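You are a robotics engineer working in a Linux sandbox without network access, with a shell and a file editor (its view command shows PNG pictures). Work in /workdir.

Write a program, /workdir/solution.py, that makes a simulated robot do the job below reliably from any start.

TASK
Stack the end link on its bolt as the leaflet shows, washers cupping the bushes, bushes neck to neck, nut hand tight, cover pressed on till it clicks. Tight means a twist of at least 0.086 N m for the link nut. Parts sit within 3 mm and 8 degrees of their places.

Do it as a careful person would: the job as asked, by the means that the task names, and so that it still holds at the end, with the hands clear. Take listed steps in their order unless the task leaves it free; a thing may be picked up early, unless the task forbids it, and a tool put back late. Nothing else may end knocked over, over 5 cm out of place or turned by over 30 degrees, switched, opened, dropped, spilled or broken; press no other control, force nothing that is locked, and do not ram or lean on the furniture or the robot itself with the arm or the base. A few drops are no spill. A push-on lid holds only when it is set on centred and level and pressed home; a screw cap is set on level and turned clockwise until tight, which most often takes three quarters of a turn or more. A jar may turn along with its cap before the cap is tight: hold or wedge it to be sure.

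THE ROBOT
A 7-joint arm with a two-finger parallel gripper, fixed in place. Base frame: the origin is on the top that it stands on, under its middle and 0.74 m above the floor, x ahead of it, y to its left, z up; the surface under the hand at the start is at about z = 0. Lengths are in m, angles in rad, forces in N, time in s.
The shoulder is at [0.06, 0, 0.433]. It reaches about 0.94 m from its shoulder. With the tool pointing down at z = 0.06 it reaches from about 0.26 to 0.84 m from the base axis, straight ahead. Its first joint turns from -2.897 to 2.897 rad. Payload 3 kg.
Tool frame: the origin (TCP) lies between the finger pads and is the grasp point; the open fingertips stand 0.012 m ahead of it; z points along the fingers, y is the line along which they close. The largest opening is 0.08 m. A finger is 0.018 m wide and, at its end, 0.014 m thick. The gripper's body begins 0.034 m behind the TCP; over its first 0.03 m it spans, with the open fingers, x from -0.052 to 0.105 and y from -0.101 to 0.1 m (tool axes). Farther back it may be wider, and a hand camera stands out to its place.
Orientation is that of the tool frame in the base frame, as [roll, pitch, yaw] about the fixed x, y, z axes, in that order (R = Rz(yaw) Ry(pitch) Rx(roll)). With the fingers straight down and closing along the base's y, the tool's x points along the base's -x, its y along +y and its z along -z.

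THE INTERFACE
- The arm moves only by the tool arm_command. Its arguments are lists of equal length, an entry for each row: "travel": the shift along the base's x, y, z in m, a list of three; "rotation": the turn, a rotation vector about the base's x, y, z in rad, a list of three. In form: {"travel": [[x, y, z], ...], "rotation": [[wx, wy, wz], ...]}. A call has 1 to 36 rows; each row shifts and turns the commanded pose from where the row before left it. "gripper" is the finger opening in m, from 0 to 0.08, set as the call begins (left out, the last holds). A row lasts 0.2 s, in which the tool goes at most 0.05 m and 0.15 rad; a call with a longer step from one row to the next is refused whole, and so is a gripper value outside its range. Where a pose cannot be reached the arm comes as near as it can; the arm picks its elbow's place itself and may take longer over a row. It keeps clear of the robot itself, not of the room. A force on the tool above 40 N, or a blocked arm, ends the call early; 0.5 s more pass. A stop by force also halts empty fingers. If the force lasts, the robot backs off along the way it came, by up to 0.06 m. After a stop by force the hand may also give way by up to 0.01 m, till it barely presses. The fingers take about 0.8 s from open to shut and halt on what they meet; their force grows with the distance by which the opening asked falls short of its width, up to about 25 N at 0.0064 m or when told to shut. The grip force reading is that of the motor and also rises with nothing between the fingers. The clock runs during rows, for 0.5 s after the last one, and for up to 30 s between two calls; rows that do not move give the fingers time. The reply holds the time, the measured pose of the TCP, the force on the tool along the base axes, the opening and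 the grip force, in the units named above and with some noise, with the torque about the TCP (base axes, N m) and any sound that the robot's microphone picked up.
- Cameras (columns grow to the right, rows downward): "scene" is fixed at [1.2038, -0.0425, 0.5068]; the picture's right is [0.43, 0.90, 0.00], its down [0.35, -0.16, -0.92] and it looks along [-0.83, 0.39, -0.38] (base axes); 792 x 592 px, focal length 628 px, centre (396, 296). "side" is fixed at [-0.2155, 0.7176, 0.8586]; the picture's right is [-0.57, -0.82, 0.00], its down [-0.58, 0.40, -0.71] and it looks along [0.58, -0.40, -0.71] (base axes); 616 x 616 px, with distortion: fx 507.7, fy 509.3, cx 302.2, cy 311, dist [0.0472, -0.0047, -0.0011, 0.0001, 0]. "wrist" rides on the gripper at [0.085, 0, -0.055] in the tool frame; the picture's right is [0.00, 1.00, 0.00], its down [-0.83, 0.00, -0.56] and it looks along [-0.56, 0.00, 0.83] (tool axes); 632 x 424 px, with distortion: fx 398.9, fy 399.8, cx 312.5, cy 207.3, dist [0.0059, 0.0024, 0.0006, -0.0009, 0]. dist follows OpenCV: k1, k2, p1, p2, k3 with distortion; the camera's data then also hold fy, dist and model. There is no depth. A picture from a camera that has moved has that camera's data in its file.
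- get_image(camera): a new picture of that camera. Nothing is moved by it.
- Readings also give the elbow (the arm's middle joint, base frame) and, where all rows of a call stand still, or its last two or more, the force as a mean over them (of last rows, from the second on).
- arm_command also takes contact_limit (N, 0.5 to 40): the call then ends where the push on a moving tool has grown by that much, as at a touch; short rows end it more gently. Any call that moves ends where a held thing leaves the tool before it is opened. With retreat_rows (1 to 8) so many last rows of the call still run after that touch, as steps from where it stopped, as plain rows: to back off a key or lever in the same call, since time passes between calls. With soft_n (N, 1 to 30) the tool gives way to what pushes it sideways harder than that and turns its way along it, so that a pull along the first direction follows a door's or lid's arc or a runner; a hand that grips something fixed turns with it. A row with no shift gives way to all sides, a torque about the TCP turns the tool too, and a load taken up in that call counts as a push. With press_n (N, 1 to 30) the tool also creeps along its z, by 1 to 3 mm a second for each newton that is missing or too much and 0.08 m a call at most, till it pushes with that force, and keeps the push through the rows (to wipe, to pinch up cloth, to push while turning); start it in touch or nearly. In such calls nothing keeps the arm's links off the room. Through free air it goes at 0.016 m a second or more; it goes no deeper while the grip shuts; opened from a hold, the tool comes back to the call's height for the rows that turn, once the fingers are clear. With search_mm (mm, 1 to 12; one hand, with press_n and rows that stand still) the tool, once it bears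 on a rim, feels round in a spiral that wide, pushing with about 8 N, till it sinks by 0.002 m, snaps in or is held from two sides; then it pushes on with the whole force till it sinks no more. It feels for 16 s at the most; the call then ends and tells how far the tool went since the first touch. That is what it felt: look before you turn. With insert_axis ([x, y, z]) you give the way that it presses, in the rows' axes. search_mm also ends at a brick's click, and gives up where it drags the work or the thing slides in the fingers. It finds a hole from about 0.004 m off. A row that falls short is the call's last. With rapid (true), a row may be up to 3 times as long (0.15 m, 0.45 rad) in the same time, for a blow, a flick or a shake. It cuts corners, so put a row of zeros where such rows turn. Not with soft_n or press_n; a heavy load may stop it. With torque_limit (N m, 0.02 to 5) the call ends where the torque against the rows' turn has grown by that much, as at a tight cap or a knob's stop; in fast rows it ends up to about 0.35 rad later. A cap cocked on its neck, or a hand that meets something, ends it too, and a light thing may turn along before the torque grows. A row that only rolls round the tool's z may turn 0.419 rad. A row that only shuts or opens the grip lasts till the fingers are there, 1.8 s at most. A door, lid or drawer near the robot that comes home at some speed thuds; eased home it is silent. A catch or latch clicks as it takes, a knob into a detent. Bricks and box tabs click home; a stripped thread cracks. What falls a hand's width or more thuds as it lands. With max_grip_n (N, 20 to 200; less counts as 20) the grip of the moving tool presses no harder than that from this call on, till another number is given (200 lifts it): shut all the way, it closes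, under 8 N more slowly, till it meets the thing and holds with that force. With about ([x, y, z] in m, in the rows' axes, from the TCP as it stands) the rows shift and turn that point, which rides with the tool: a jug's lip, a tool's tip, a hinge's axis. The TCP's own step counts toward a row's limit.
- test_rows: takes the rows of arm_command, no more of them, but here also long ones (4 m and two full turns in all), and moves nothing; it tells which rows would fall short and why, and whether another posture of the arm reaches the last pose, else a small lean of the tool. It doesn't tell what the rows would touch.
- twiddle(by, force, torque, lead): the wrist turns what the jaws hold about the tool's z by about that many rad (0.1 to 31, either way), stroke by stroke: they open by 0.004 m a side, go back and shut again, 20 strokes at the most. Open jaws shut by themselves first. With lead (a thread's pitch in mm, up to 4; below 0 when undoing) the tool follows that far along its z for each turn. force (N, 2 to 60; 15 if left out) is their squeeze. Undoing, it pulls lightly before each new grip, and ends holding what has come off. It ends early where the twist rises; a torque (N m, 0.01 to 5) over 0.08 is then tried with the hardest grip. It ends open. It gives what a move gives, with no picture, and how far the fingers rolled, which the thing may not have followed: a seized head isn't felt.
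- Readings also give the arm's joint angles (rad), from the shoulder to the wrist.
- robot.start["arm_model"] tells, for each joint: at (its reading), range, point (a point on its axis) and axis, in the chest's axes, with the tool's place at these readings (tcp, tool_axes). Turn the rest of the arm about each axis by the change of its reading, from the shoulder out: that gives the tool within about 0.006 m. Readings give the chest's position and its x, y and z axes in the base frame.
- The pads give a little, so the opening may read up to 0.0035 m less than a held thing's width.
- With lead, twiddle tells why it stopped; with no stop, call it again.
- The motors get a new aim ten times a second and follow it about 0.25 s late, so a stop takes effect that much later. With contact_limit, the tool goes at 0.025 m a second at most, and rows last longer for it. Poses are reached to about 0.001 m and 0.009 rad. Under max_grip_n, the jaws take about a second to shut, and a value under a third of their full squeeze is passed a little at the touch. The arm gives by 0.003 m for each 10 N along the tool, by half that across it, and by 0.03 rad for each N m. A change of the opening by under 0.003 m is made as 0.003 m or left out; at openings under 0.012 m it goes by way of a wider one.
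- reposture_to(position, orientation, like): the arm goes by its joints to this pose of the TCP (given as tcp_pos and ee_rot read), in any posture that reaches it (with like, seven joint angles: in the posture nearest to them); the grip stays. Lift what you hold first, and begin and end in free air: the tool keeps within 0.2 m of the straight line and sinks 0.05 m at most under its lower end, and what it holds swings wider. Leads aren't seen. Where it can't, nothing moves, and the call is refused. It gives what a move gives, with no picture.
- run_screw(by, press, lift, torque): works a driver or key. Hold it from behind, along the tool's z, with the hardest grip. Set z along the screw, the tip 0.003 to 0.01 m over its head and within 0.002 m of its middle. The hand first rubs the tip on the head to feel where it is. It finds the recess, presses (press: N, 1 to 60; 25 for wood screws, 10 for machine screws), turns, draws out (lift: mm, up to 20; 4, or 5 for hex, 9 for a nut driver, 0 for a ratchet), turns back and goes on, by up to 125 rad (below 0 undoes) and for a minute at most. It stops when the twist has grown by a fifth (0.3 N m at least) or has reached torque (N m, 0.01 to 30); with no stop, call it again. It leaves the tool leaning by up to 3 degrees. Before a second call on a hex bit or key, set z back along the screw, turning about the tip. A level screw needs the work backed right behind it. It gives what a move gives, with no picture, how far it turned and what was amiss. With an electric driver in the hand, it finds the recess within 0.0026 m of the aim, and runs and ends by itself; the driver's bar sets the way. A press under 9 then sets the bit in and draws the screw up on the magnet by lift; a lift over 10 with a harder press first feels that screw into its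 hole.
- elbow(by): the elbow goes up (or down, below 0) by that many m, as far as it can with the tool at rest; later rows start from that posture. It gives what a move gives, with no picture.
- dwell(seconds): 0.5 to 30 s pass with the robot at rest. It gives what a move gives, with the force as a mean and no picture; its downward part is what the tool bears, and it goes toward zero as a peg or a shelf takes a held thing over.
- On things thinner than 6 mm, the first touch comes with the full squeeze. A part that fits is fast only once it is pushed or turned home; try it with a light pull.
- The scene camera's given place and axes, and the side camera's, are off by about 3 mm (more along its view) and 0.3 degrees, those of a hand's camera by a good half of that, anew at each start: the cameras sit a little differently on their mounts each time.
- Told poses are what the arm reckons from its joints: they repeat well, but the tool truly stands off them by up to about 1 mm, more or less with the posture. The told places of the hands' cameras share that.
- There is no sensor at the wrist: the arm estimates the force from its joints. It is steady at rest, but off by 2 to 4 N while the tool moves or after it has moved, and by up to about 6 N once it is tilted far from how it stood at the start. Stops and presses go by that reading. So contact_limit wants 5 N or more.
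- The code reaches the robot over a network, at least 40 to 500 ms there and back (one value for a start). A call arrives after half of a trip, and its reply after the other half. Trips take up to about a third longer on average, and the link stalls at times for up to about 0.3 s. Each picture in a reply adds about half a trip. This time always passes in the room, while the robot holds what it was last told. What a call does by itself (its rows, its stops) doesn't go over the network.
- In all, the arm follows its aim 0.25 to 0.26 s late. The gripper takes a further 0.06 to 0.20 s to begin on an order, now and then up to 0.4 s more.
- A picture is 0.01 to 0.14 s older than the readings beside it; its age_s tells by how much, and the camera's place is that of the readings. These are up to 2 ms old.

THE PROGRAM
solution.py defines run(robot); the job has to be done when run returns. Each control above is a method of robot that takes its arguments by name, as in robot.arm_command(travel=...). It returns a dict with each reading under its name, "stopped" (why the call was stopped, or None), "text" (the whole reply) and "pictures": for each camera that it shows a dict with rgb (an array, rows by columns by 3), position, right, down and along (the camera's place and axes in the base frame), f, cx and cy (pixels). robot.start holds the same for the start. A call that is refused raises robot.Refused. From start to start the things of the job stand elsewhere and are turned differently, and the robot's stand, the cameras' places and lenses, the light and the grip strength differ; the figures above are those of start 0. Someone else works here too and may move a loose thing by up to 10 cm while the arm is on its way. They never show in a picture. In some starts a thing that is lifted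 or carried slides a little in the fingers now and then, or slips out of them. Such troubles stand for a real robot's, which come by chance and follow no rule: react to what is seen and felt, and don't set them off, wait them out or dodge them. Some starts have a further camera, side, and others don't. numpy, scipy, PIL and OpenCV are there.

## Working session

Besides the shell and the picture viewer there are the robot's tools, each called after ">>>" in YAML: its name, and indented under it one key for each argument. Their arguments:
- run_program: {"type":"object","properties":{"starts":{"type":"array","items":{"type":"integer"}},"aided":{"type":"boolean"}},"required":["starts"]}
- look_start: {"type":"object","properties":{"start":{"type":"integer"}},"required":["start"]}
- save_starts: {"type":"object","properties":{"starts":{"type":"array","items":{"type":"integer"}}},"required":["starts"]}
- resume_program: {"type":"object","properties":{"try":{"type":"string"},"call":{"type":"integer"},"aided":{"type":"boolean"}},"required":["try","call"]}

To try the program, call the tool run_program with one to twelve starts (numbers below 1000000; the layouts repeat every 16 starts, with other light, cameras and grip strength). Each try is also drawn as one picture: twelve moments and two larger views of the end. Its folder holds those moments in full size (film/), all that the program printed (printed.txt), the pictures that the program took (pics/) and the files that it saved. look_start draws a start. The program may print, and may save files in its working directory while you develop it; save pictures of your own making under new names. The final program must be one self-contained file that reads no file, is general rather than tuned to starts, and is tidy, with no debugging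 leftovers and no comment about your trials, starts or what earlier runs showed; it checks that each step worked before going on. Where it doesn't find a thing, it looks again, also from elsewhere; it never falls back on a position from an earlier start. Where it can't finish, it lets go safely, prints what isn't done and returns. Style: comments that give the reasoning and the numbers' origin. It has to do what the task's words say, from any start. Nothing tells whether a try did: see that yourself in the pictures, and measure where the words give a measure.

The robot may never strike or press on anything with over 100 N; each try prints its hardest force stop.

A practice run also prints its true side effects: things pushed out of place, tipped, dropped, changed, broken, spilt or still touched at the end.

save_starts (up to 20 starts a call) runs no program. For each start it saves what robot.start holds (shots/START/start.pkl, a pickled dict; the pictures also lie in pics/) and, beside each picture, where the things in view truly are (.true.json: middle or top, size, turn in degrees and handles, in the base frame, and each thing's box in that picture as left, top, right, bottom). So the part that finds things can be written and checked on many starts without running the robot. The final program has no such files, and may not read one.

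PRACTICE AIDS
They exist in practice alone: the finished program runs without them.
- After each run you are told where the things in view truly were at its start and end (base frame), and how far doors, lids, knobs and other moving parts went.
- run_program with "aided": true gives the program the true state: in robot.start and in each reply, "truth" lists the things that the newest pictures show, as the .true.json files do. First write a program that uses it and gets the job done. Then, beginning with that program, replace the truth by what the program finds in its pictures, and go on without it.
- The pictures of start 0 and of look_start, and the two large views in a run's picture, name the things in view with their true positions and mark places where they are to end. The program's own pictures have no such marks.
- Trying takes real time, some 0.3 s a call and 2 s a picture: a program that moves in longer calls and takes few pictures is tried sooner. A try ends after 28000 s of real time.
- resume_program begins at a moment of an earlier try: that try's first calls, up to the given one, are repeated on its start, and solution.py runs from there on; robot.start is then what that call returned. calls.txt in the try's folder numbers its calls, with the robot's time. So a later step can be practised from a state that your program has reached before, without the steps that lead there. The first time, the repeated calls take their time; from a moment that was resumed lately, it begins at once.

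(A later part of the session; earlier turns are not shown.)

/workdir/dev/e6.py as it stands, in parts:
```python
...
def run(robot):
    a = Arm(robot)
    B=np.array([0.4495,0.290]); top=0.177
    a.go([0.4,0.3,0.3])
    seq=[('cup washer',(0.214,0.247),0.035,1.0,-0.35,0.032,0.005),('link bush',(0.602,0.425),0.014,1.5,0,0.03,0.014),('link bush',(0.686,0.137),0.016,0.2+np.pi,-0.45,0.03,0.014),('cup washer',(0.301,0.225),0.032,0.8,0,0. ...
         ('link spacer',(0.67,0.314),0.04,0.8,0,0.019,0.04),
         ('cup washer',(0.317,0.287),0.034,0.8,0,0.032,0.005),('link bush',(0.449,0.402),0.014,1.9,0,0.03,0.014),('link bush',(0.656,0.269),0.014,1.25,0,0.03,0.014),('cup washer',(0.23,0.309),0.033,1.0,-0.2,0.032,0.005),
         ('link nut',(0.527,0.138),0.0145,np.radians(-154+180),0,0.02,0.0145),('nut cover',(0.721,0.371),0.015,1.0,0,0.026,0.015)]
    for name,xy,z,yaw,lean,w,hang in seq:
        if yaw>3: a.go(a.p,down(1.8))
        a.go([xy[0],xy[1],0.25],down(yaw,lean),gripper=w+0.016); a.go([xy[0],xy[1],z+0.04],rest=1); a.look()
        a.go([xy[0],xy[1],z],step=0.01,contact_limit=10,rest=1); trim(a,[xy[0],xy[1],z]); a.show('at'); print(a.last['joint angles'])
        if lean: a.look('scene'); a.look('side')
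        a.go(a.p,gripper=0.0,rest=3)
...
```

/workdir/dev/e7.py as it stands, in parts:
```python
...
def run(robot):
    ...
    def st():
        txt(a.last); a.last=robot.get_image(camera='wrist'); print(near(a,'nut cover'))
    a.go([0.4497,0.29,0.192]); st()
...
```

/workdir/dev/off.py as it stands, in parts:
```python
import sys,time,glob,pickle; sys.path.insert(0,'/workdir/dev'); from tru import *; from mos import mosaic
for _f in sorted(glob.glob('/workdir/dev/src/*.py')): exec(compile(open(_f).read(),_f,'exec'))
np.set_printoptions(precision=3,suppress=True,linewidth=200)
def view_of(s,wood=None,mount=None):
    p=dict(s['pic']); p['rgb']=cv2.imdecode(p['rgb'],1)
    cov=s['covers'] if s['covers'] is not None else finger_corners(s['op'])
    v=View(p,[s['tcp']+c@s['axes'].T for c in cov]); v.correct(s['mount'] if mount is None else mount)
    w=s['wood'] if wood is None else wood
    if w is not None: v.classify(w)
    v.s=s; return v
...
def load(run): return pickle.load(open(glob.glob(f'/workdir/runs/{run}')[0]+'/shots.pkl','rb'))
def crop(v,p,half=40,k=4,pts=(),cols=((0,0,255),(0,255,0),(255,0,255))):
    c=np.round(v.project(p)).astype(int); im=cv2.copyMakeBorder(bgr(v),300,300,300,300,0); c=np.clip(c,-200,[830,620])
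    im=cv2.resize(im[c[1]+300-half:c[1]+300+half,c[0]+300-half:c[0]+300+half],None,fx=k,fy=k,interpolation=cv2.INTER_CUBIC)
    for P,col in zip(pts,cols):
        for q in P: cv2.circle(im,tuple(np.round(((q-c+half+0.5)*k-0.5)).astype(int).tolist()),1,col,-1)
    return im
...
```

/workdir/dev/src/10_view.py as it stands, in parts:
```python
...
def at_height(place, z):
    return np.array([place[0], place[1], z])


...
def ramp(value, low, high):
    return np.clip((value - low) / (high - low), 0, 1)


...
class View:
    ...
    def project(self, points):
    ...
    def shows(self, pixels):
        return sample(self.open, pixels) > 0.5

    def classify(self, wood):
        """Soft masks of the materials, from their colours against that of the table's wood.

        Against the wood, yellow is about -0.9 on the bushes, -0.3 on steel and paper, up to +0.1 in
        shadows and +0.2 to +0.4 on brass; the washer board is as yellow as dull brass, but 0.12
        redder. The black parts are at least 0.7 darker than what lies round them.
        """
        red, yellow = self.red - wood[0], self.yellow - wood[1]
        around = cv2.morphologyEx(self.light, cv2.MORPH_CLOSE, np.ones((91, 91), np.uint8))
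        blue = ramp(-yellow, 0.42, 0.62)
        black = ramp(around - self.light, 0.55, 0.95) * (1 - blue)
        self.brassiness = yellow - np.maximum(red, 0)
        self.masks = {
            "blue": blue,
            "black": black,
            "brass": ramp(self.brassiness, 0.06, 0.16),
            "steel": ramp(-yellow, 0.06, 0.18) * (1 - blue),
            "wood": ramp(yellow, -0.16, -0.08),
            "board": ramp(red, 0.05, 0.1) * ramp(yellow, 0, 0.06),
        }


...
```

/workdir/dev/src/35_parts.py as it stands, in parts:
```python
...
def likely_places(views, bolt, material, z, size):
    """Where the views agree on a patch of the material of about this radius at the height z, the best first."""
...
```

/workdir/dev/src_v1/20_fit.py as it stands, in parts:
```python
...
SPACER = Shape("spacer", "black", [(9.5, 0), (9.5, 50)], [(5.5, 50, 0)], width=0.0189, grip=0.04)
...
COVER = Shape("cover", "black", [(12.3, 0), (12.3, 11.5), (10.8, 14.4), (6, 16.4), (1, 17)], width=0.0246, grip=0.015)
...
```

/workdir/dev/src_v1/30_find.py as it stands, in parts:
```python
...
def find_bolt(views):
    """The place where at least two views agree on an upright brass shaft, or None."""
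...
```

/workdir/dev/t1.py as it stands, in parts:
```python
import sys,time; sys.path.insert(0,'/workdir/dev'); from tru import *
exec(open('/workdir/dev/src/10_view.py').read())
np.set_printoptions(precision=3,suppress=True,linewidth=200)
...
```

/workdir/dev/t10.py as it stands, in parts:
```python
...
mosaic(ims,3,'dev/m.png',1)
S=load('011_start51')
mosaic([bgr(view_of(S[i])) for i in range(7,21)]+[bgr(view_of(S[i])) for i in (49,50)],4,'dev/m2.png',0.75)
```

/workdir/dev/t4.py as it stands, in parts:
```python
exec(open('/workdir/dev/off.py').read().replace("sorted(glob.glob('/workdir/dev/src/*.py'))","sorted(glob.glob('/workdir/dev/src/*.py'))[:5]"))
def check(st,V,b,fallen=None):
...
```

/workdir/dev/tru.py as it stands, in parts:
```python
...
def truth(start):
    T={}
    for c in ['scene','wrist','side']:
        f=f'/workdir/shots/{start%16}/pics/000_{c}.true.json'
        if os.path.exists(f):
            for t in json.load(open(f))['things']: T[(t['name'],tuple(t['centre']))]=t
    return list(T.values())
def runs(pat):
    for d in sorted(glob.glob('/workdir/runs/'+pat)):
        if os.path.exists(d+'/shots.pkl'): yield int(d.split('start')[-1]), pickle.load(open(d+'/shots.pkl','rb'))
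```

```bash
cd /workdir; cat > dev/t14.py <<'E'
exec(open('/workdir/dev/off.py').read().replace("sorted(glob.glob('/workdir/dev/src/*.py'))","sorted(glob.glob('/workdir/dev/src/*.py'))[:5]"))
def sets():
    for st,S in runs('010_*'): yield st,S[7:14],S[-1]['wood'],None
    for st,S in runs('011_*'): yield st,S[7:21],S[21]['wood'],S[21]['mount']
for st,S,wood,mount in sets():
    V=[view_of(s,wood,mount) for s in S]
    T=[t for t in truth(st) if t['name'] in('nut cover','link spacer')]
    ins=[];out=[]
    for t in T:
        sh=COVER if 'cover' in t['name'] else SPACER; p=at_height(t['centre'],sh.height/2)
        for v in V:
            if not v.shows(v.project(p)): continue
            h=cv2.convexHull(v.project(p+sh.corners).astype(np.int32)); m=np.zeros(v.light.shape,np.uint8); cv2.fillConvexPoly(m,h,1)
            a=cv2.erode(m,np.ones((5,5)))>0; b=(cv2.dilate(m,np.ones((41,41)))>0)&(cv2.dilate(m,np.ones((9,9)))==0)&(v.masks['black']>0.5)&(v.open>0)
            ar=cv2.morphologyEx(v.light,cv2.MORPH_CLOSE,np.ones((91,91),np.uint8))-v.light
            ins.append(np.c_[v.yellow[a]-wood[1],v.red[a]-wood[0],ar[a]]); out.append(np.c_[v.yellow[b]-wood[1],v.red[b]-wood[0],ar[b]])
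    if not ins: continue
    I=np.concatenate(ins);O=np.concatenate(out)
    f=lambda A:' '.join(str(np.percentile(A[:,k],[10,50,90]).round(2)) for k in (0,2)) if len(A) else ''
    print(st,wood.round(2),'in',len(I),f(I),'| out',len(O),f(O))
E
python3 dev/t14.py; python3 -c "
import pickle;s=pickle.load(open('/workdir/shots/0/start.pkl','rb'));print(s['arm_model']['range'],s['arm_model']['at'])"
```

```text
32 [0.14 0.28] in 4182 [-0.33 -0.13  0.05] [0.84 1.63 2.03] | out 377 [-0.3  -0.13  0.03] [0.85 1.49 2.25]
34 [0.09 0.24] in 3879 [-0.31 -0.1   0.02] [0.73 1.33 2.53] | out 107 [-0.43 -0.19  0.01] [0.77 0.83 0.95]
35 [0.18 0.28] in 5052 [-0.34 -0.27  0.03] [0.81 1.38 2.05] | out 925 [-0.3   0.36  0.48] [0.77 0.89 1.05]
36 [0.12 0.23] in 4262 [-0.31 -0.16  0.09] [0.94 1.54 2.19] | out 28 [-0.32 -0.06  0.05] [0.76 0.91 1.15]
37 [0.19 0.27] in 3229 [-0.32 -0.09  0.08] [0.85 1.46 2.31] | out 0 
39 [0.18 0.3 ] in 4931 [-0.33 -0.2   0.06] [0.62 1.28 1.95] | out 2194 [-0.34 -0.23  0.07] [0.77 0.86 1.26]
40 [0.11 0.22] in 4201 [-0.35 -0.16 -0.  ] [0.93 1.43 2.12] | out 6 [-0.    0.01  0.02] [0.77 0.81 0.85]
41 [0.14 0.32] in 3253 [-0.33 -0.12  0.09] [0.8  1.78 2.22] | out 1 [0.01 0.01 0.01] [0.76 0.76 0.76]
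42 [0.14 0.31] in 3015 [-0.29 -0.1   0.03] [0.87 1.3  2.63] | out 722 [-0.29 -0.04  0.22] [0.76 0.82 0.97]
43 [0.14 0.27] in 3016 [-0.31 -0.12  0.04] [0.86 1.31 2.52] | out 0 
45 [0.12 0.26] in 3280 [-0.31 -0.1   0.04] [0.59 1.41 2.49] | out 19 [0.   0.02 0.03] [0.76 0.82 0.93]
48 [0.11 0.27] in 5206 [-0.34 -0.12  0.05] [0.89 1.6  2.13] | out 423 [-0.34 -0.18 -0.01] [0.84 1.44 2.22]
51 [0.14 0.28] in 12517 [-0.32 -0.24  0.06] [0.72 1.45 2.08] | out 5892 [-0.2   0.07  0.45] [0.8  0.97 1.26]
53 [0.07 0.18] in 9232 [-0.31 -0.01  0.06] [0.98 1.59 2.63] | out 736 [0.39 0.42 0.44] [0.83 0.91 0.96]
55 [0.11 0.25] in 14674 [-0.33 -0.23  0.05] [0.79 1.3  2.19] | out 2866 [-0.34 -0.3   0.22] [0.77 0.84 0.97]
[[-2.86234, 2.86234], [-1.72788, 1.72788], [-2.86234, 2.86234], [0.10472, 3.03687], [-2.86234, 2.86234], [-0.57596, 3.12414], [-3.64774, 2.07694]] [1.05959, -0.08273, 0.05044, 2.25741, 0.00524, 0.96691, 1.10706]
```

```bash
cd /workdir; cat > dev/t15.py <<'E'
exec(open('/workdir/dev/off.py').read().replace("sorted(glob.glob('/workdir/dev/src/*.py'))","sorted(glob.glob('/workdir/dev/src/*.py'))[:5]"))
S=load('011_start51'); V=[view_of(s,S[21]['wood'],S[21]['mount']) for s in S[:21]]
t=[t for t in truth(51) if t['name']=='nut cover'][0]; p=at_height(t['centre'],COVER.height/2); print(p)
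ims=[]
for v in V:
    if v.shows(v.project(p)):
        a=crop(v,p,30,3); rgb=v.rgb
        y=v.yellow-S[21]['wood'][1]; ar=cv2.morphologyEx(v.light,cv2.MORPH_CLOSE,np.ones((91,91),np.uint8))-v.light
        v.rgb=np.uint8(255*np.dstack([v.masks['black']]*3)); b=crop(v,p,30,3)
        v.rgb=np.uint8(np.clip(128+400*np.dstack([y]*3),0,255)); c=crop(v,p,30,3)
        v.rgb=np.uint8(np.clip(110*np.dstack([ar]*3),0,255)); d=crop(v,p,30,3); v.rgb=rgb
        ims.append(np.vstack([a,b,c,d]))
cv2.imwrite('dev/o.png',np.hstack(ims[:7]))
print(likely_places(V,at_height(find_bolt(V[7:]),0),'black',COVER.height/2,COVER.radius)[:8])
E
python3 dev/t15.py
```

```text
[ 0.541 -0.312  0.009]
[[ 0.531 -0.309  0.009]
 [ 0.759 -0.353  0.009]
 [ 0.603 -0.273  0.009]
 [ 0.403 -0.045  0.009]
 [ 0.663 -0.205  0.009]
 [ 0.651 -0.029  0.009]
 [ 0.583 -0.177  0.009]
 [ 0.443 -0.241  0.009]]
```

View /workdir/dev/o.png

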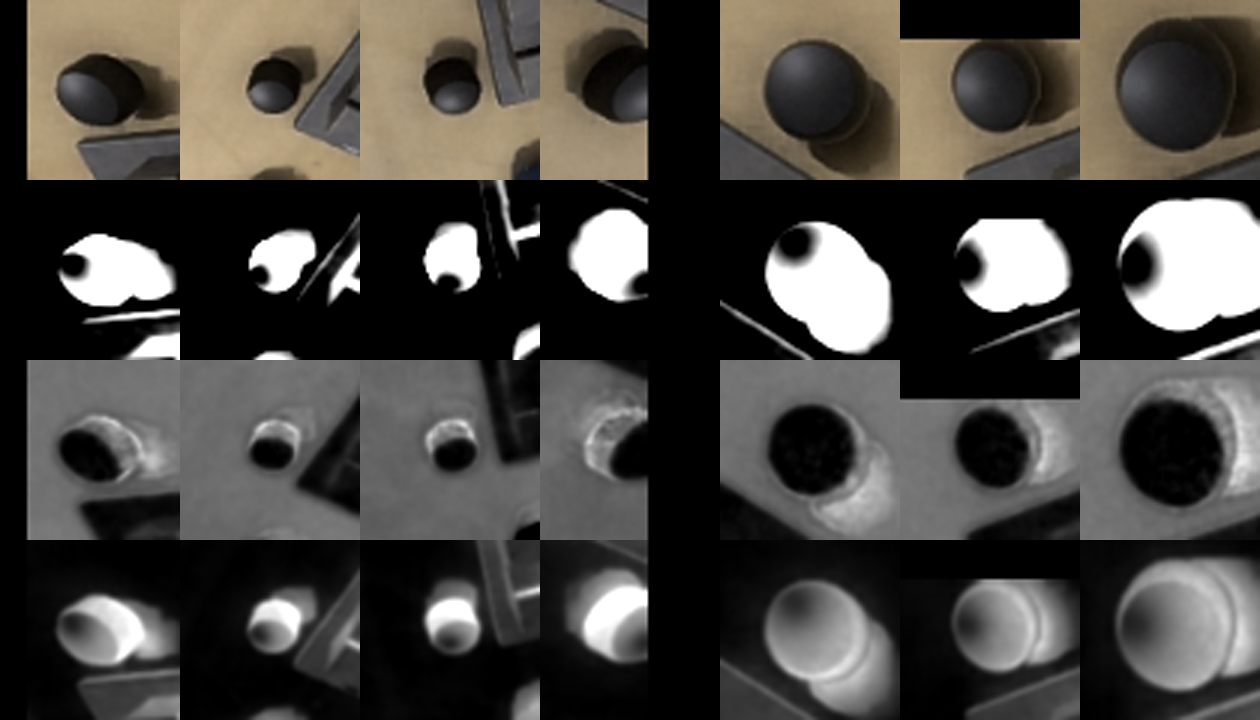

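```bash
cd /workdir; python3 - <<'E'
p='dev/src/10_view.py'; s=open(p).read()
s=s.replace("""redder. The black parts are at least 0.7 darker than what lies round them.
        \"\"\"""","""redder. The black parts are at least 0.6 darker than what lies round them, and over 1.3 where
        they mirror the wood; a hard shadow has the wood's colour too, but is 1.2 darker at most.
        \"\"\"""")
s=s.replace("""black = ramp(around - self.light, 0.55, 0.95) * (1 - blue)""","""black = ramp(around - self.light - 0.5 * ramp(yellow, -0.2, -0.05), 0.45, 0.85) * (1 - blue)""")
open(p,'w').write(s)
E
time python3 dev/t4.py 2>&1 | cut -c1-330
```

```text
32 6.2 b1.00/2.2 b0.97/2.1 w1.00/2.0 b1.00/2.0 s0.85/2.3 w1.00/1.8 b1.00/1.7 w1.00/1.7 n1.00/1.7 w1.00/1.6 c0.95/1.6 c0.63/0.8![0.401 0.308 0.007] c0.60/0.7![0.671 0.314 0.007] c0.45/0.7![0.4   0.27  0.005] c0.47/0.6![0.452 0.31  0.013] MISSED []
34 5.8 w0.98/1.9 b1.00/1.8 w1.00/1.8 b1.00/1.7 b1.00/1.7 b1.00/1.6 c0.97/1.6 w0.94/1.7 n1.00/1.5 w0.92/1.6 s0.60/1.9 c0.52/0.6![0.502 0.064 0.003] c0.49/0.6![0.467 0.026 0.009] c0.41/0.7![0.44  0.058 0.013] c0.41/0.4![ 0.025 -0.394  0.007] MISSED []
35 6.3 w1.00/2.0 b0.95/2.0 b1.00/1.9 b1.00/1.9 w1.00/1.8 w1.00/1.7 b1.00/1.7 c0.97/1.8 n1.00/1.6 s0.85/1.9 w1.00/1.5 c0.65/0.8![ 0.452 -0.242  0.007] c0.58/0.9![ 0.667 -0.205  0.006] c0.52/0.8![ 0.501 -0.24   0.015] c0.50/0.6![ 0.452 -0.28   0.01 ] MISSED []
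36 7.9 b1.00/2.0 b1.00/1.9 b1.00/1.9 b1.00/1.8 w0.99/1.7 s0.74/2.2 w1.00/1.7 w0.94/1.7 c1.00/1.6 n0.99/1.5 w0.90/1.6 c0.59/0.9![0.39  0.044 0.005] c0.63/0.7![0.607 0.167 0.006] c0.43/0.9![0.538 0.098 0.005] c0.55/0.5![0.578 0.194 0.008] c0.41/0.7![0.546 0.164 0.011] c0.46/0.6![ 0.216 -0.373  0.012] c0.52/0.4![0.067 0.237 0.01 ] 
37 5.6 b0.99/2.0 b1.00/1.7 w1.00/1.7 b1.00/1.6 b1.00/1.6 s0.75/2.1 w1.00/1.5 c0.95/1.6 w0.99/1.4 w1.00/1.4 n0.99/1.3 c0.65/0.7![0.451 0.26  0.007] c0.50/0.6![0.5   0.261 0.01 ] c0.45/0.5![0.453 0.22  0.015] MISSED []
39 5.5 b1.00/1.5 b1.00/1.5 w1.00/1.5 b0.98/1.6 w1.00/1.5 w0.99/1.5 w0.93/1.4 c0.72/1.8 b0.95/1.3 s0.62/1.6 n0.73/0.9 c0.60/0.7![ 0.502  0.065 -0.   ] c0.47/0.4![0.096 0.179 0.007] c0.41/0.5![ 0.483 -0.265  0.009] s0.42/0.3![0.496 0.063 0.015] MISSED []
40 6.5 b0.99/2.0 b1.00/1.8 b1.00/1.8 n1.00/1.8 w1.00/1.7 w0.97/1.7 s0.77/2.0 c0.97/1.6 w1.00/1.5 b0.98/1.5W w0.91/1.5 c0.66/0.7![ 0.449 -0.308  0.004] c0.47/0.9![ 0.35  -0.309  0.003] c0.53/0.6![ 0.46  -0.425  0.004] c0.44/0.7![ 0.401 -0.268  0.013] c0.50/0.6![ 0.397 -0.31   0.012] c0.48/0.6![ 0.449 -0.269  0.006] c0.51/0.4![ 0.
41 6.3 b1.00/2.1 s0.83/2.4 b0.98/2.0 w1.00/1.9 b1.00/1.9 w1.00/1.8 w1.00/1.8 w1.00/1.8 c0.95/1.6 n0.99/1.5 b1.00/1.5 c0.64/0.8![0.45  0.259 0.007] c0.59/0.6![0.803 0.154 0.01 ] c0.49/0.6![0.501 0.261 0.016] c0.47/0.4![0.451 0.22  0.012] s0.45/0.1![0.695 0.206 0.025] MISSED []
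42 6.1 b1.00/2.1(3) w1.00/1.8 b1.00/1.8(3) b1.00/1.8 n1.00/1.8 b1.00/1.6 w0.99/1.5 w1.00/1.4W c0.94/1.5 s0.71/1.9 w0.94/1.3 c0.56/0.9![0.45  0.259 0.002] c0.53/0.8![0.499 0.259 0.011] c0.60/0.6![0.452 0.219 0.005] c0.40/0.7![0.551 0.258 0.001] s0.41/0.3![0.502 0.258 0.028] MISSED []
43 5.0 b1.00/1.9(3) b1.00/1.8 w1.00/1.7 b1.00/1.7 w0.97/1.8 b0.99/1.7 n1.00/1.6 c0.96/1.6 w1.00/1.5 w0.90/1.5 s0.73/1.8 c0.44/0.9![0.502 0.064 0.002] c0.50/0.6![0.535 0.098 0.014] c0.53/0.5![0.569 0.135 0.007] c0.41/0.7![0.544 0.163 0.003] s0.42/-0.2![ 0.243 -0.143  0.024] MISSED []
45 4.9 b1.00/2.0(3) b1.00/1.9 b1.00/1.8 w1.00/1.7 b1.00/1.7 n1.00/1.7 w1.00/1.6 w0.97/1.6 w0.93/1.6(3) s0.76/1.9 c0.93/1.6 c0.64/0.8![0.301 0.31  0.001] c0.54/0.6![0.301 0.271 0.003] c0.52/0.6![0.351 0.312 0.013] c0.43/0.7![0.351 0.27  0.011] s0.45/0.4![0.666 0.36  0.024] MISSED []
47 5.6 b1.00/2.1! n1.00/2.1! b1.00/2.0! w1.00/2.0! b1.00/2.0! w1.00/1.9! b1.00/1.8! w1.00/1.6! w0.96/1.7! c0.95/1.5! s0.74/2.0! c0.55/0.8! c0.45/0.8! c0.41/0.6! MISSED []
48 4.7 w1.00/2.1 b1.00/2.1 b0.99/2.1 w1.00/1.8 b1.00/1.8 n1.00/1.7 b1.00/1.7 s0.79/2.1 c0.98/1.6 w1.00/1.6 w0.98/1.5 c0.58/0.8![0.672 0.316 0.006] c0.59/0.7![0.401 0.31  0.007] c0.47/0.7![0.451 0.311 0.016] c0.45/0.6![0.498 0.311 0.007] c0.47/0.4![0.405 0.271 0.011] s0.40/-0.0![0.715 0.371 0.028] MISSED []
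51 4.6 b0.99/1.9 w1.00/1.9 w1.00/1.9 w1.00/1.8 b0.99/1.8 b1.00/1.8 b0.86/2.0 w0.99/1.7 n1.00/1.5 s0.75/2.0 c0.76/1.2 c0.60/0.8![ 0.448 -0.241  0.001] c0.57/0.8![ 0.664 -0.204  0.006] c0.42/0.5![ 0.655 -0.023  0.009] c0.46/0.3![ 0.452 -0.28   0.008] MISSED []
53 4.8 b0.99/2.2 b1.00/1.9 b1.00/1.9 b1.00/1.8 w1.00/1.8 w1.00/1.7 s0.80/2.0 w1.00/1.6 c0.97/1.7 n1.00/1.5 w1.00/1.5 c0.63/0.7![0.451 0.258 0.007] c0.54/0.6![0.596 0.149 0.006] s0.44/0.6![0.793 0.172 0.006] c0.42/0.7![0.451 0.22  0.005] c0.41/0.5![0.504 0.259 0.01 ] MISSED []
55 5.7 b1.00/2.1 b1.00/1.8 b0.99/1.8 b1.00/1.7 w1.00/1.7 w1.00/1.7 w1.00/1.7 w0.97/1.5 c0.82/1.7 s0.76/1.8 n0.93/1.1 c0.63/0.7![0.501 0.062 0.006] c0.53/0.2![0.074 0.209 0.013] c0.40/0.2![ 0.051 -0.153  0.005] c0.42/0.1![ 0.077 -0.143  0.012] MISSED []
real	1m42.925s
user	1m41.995s
sys	0m1.044s
```

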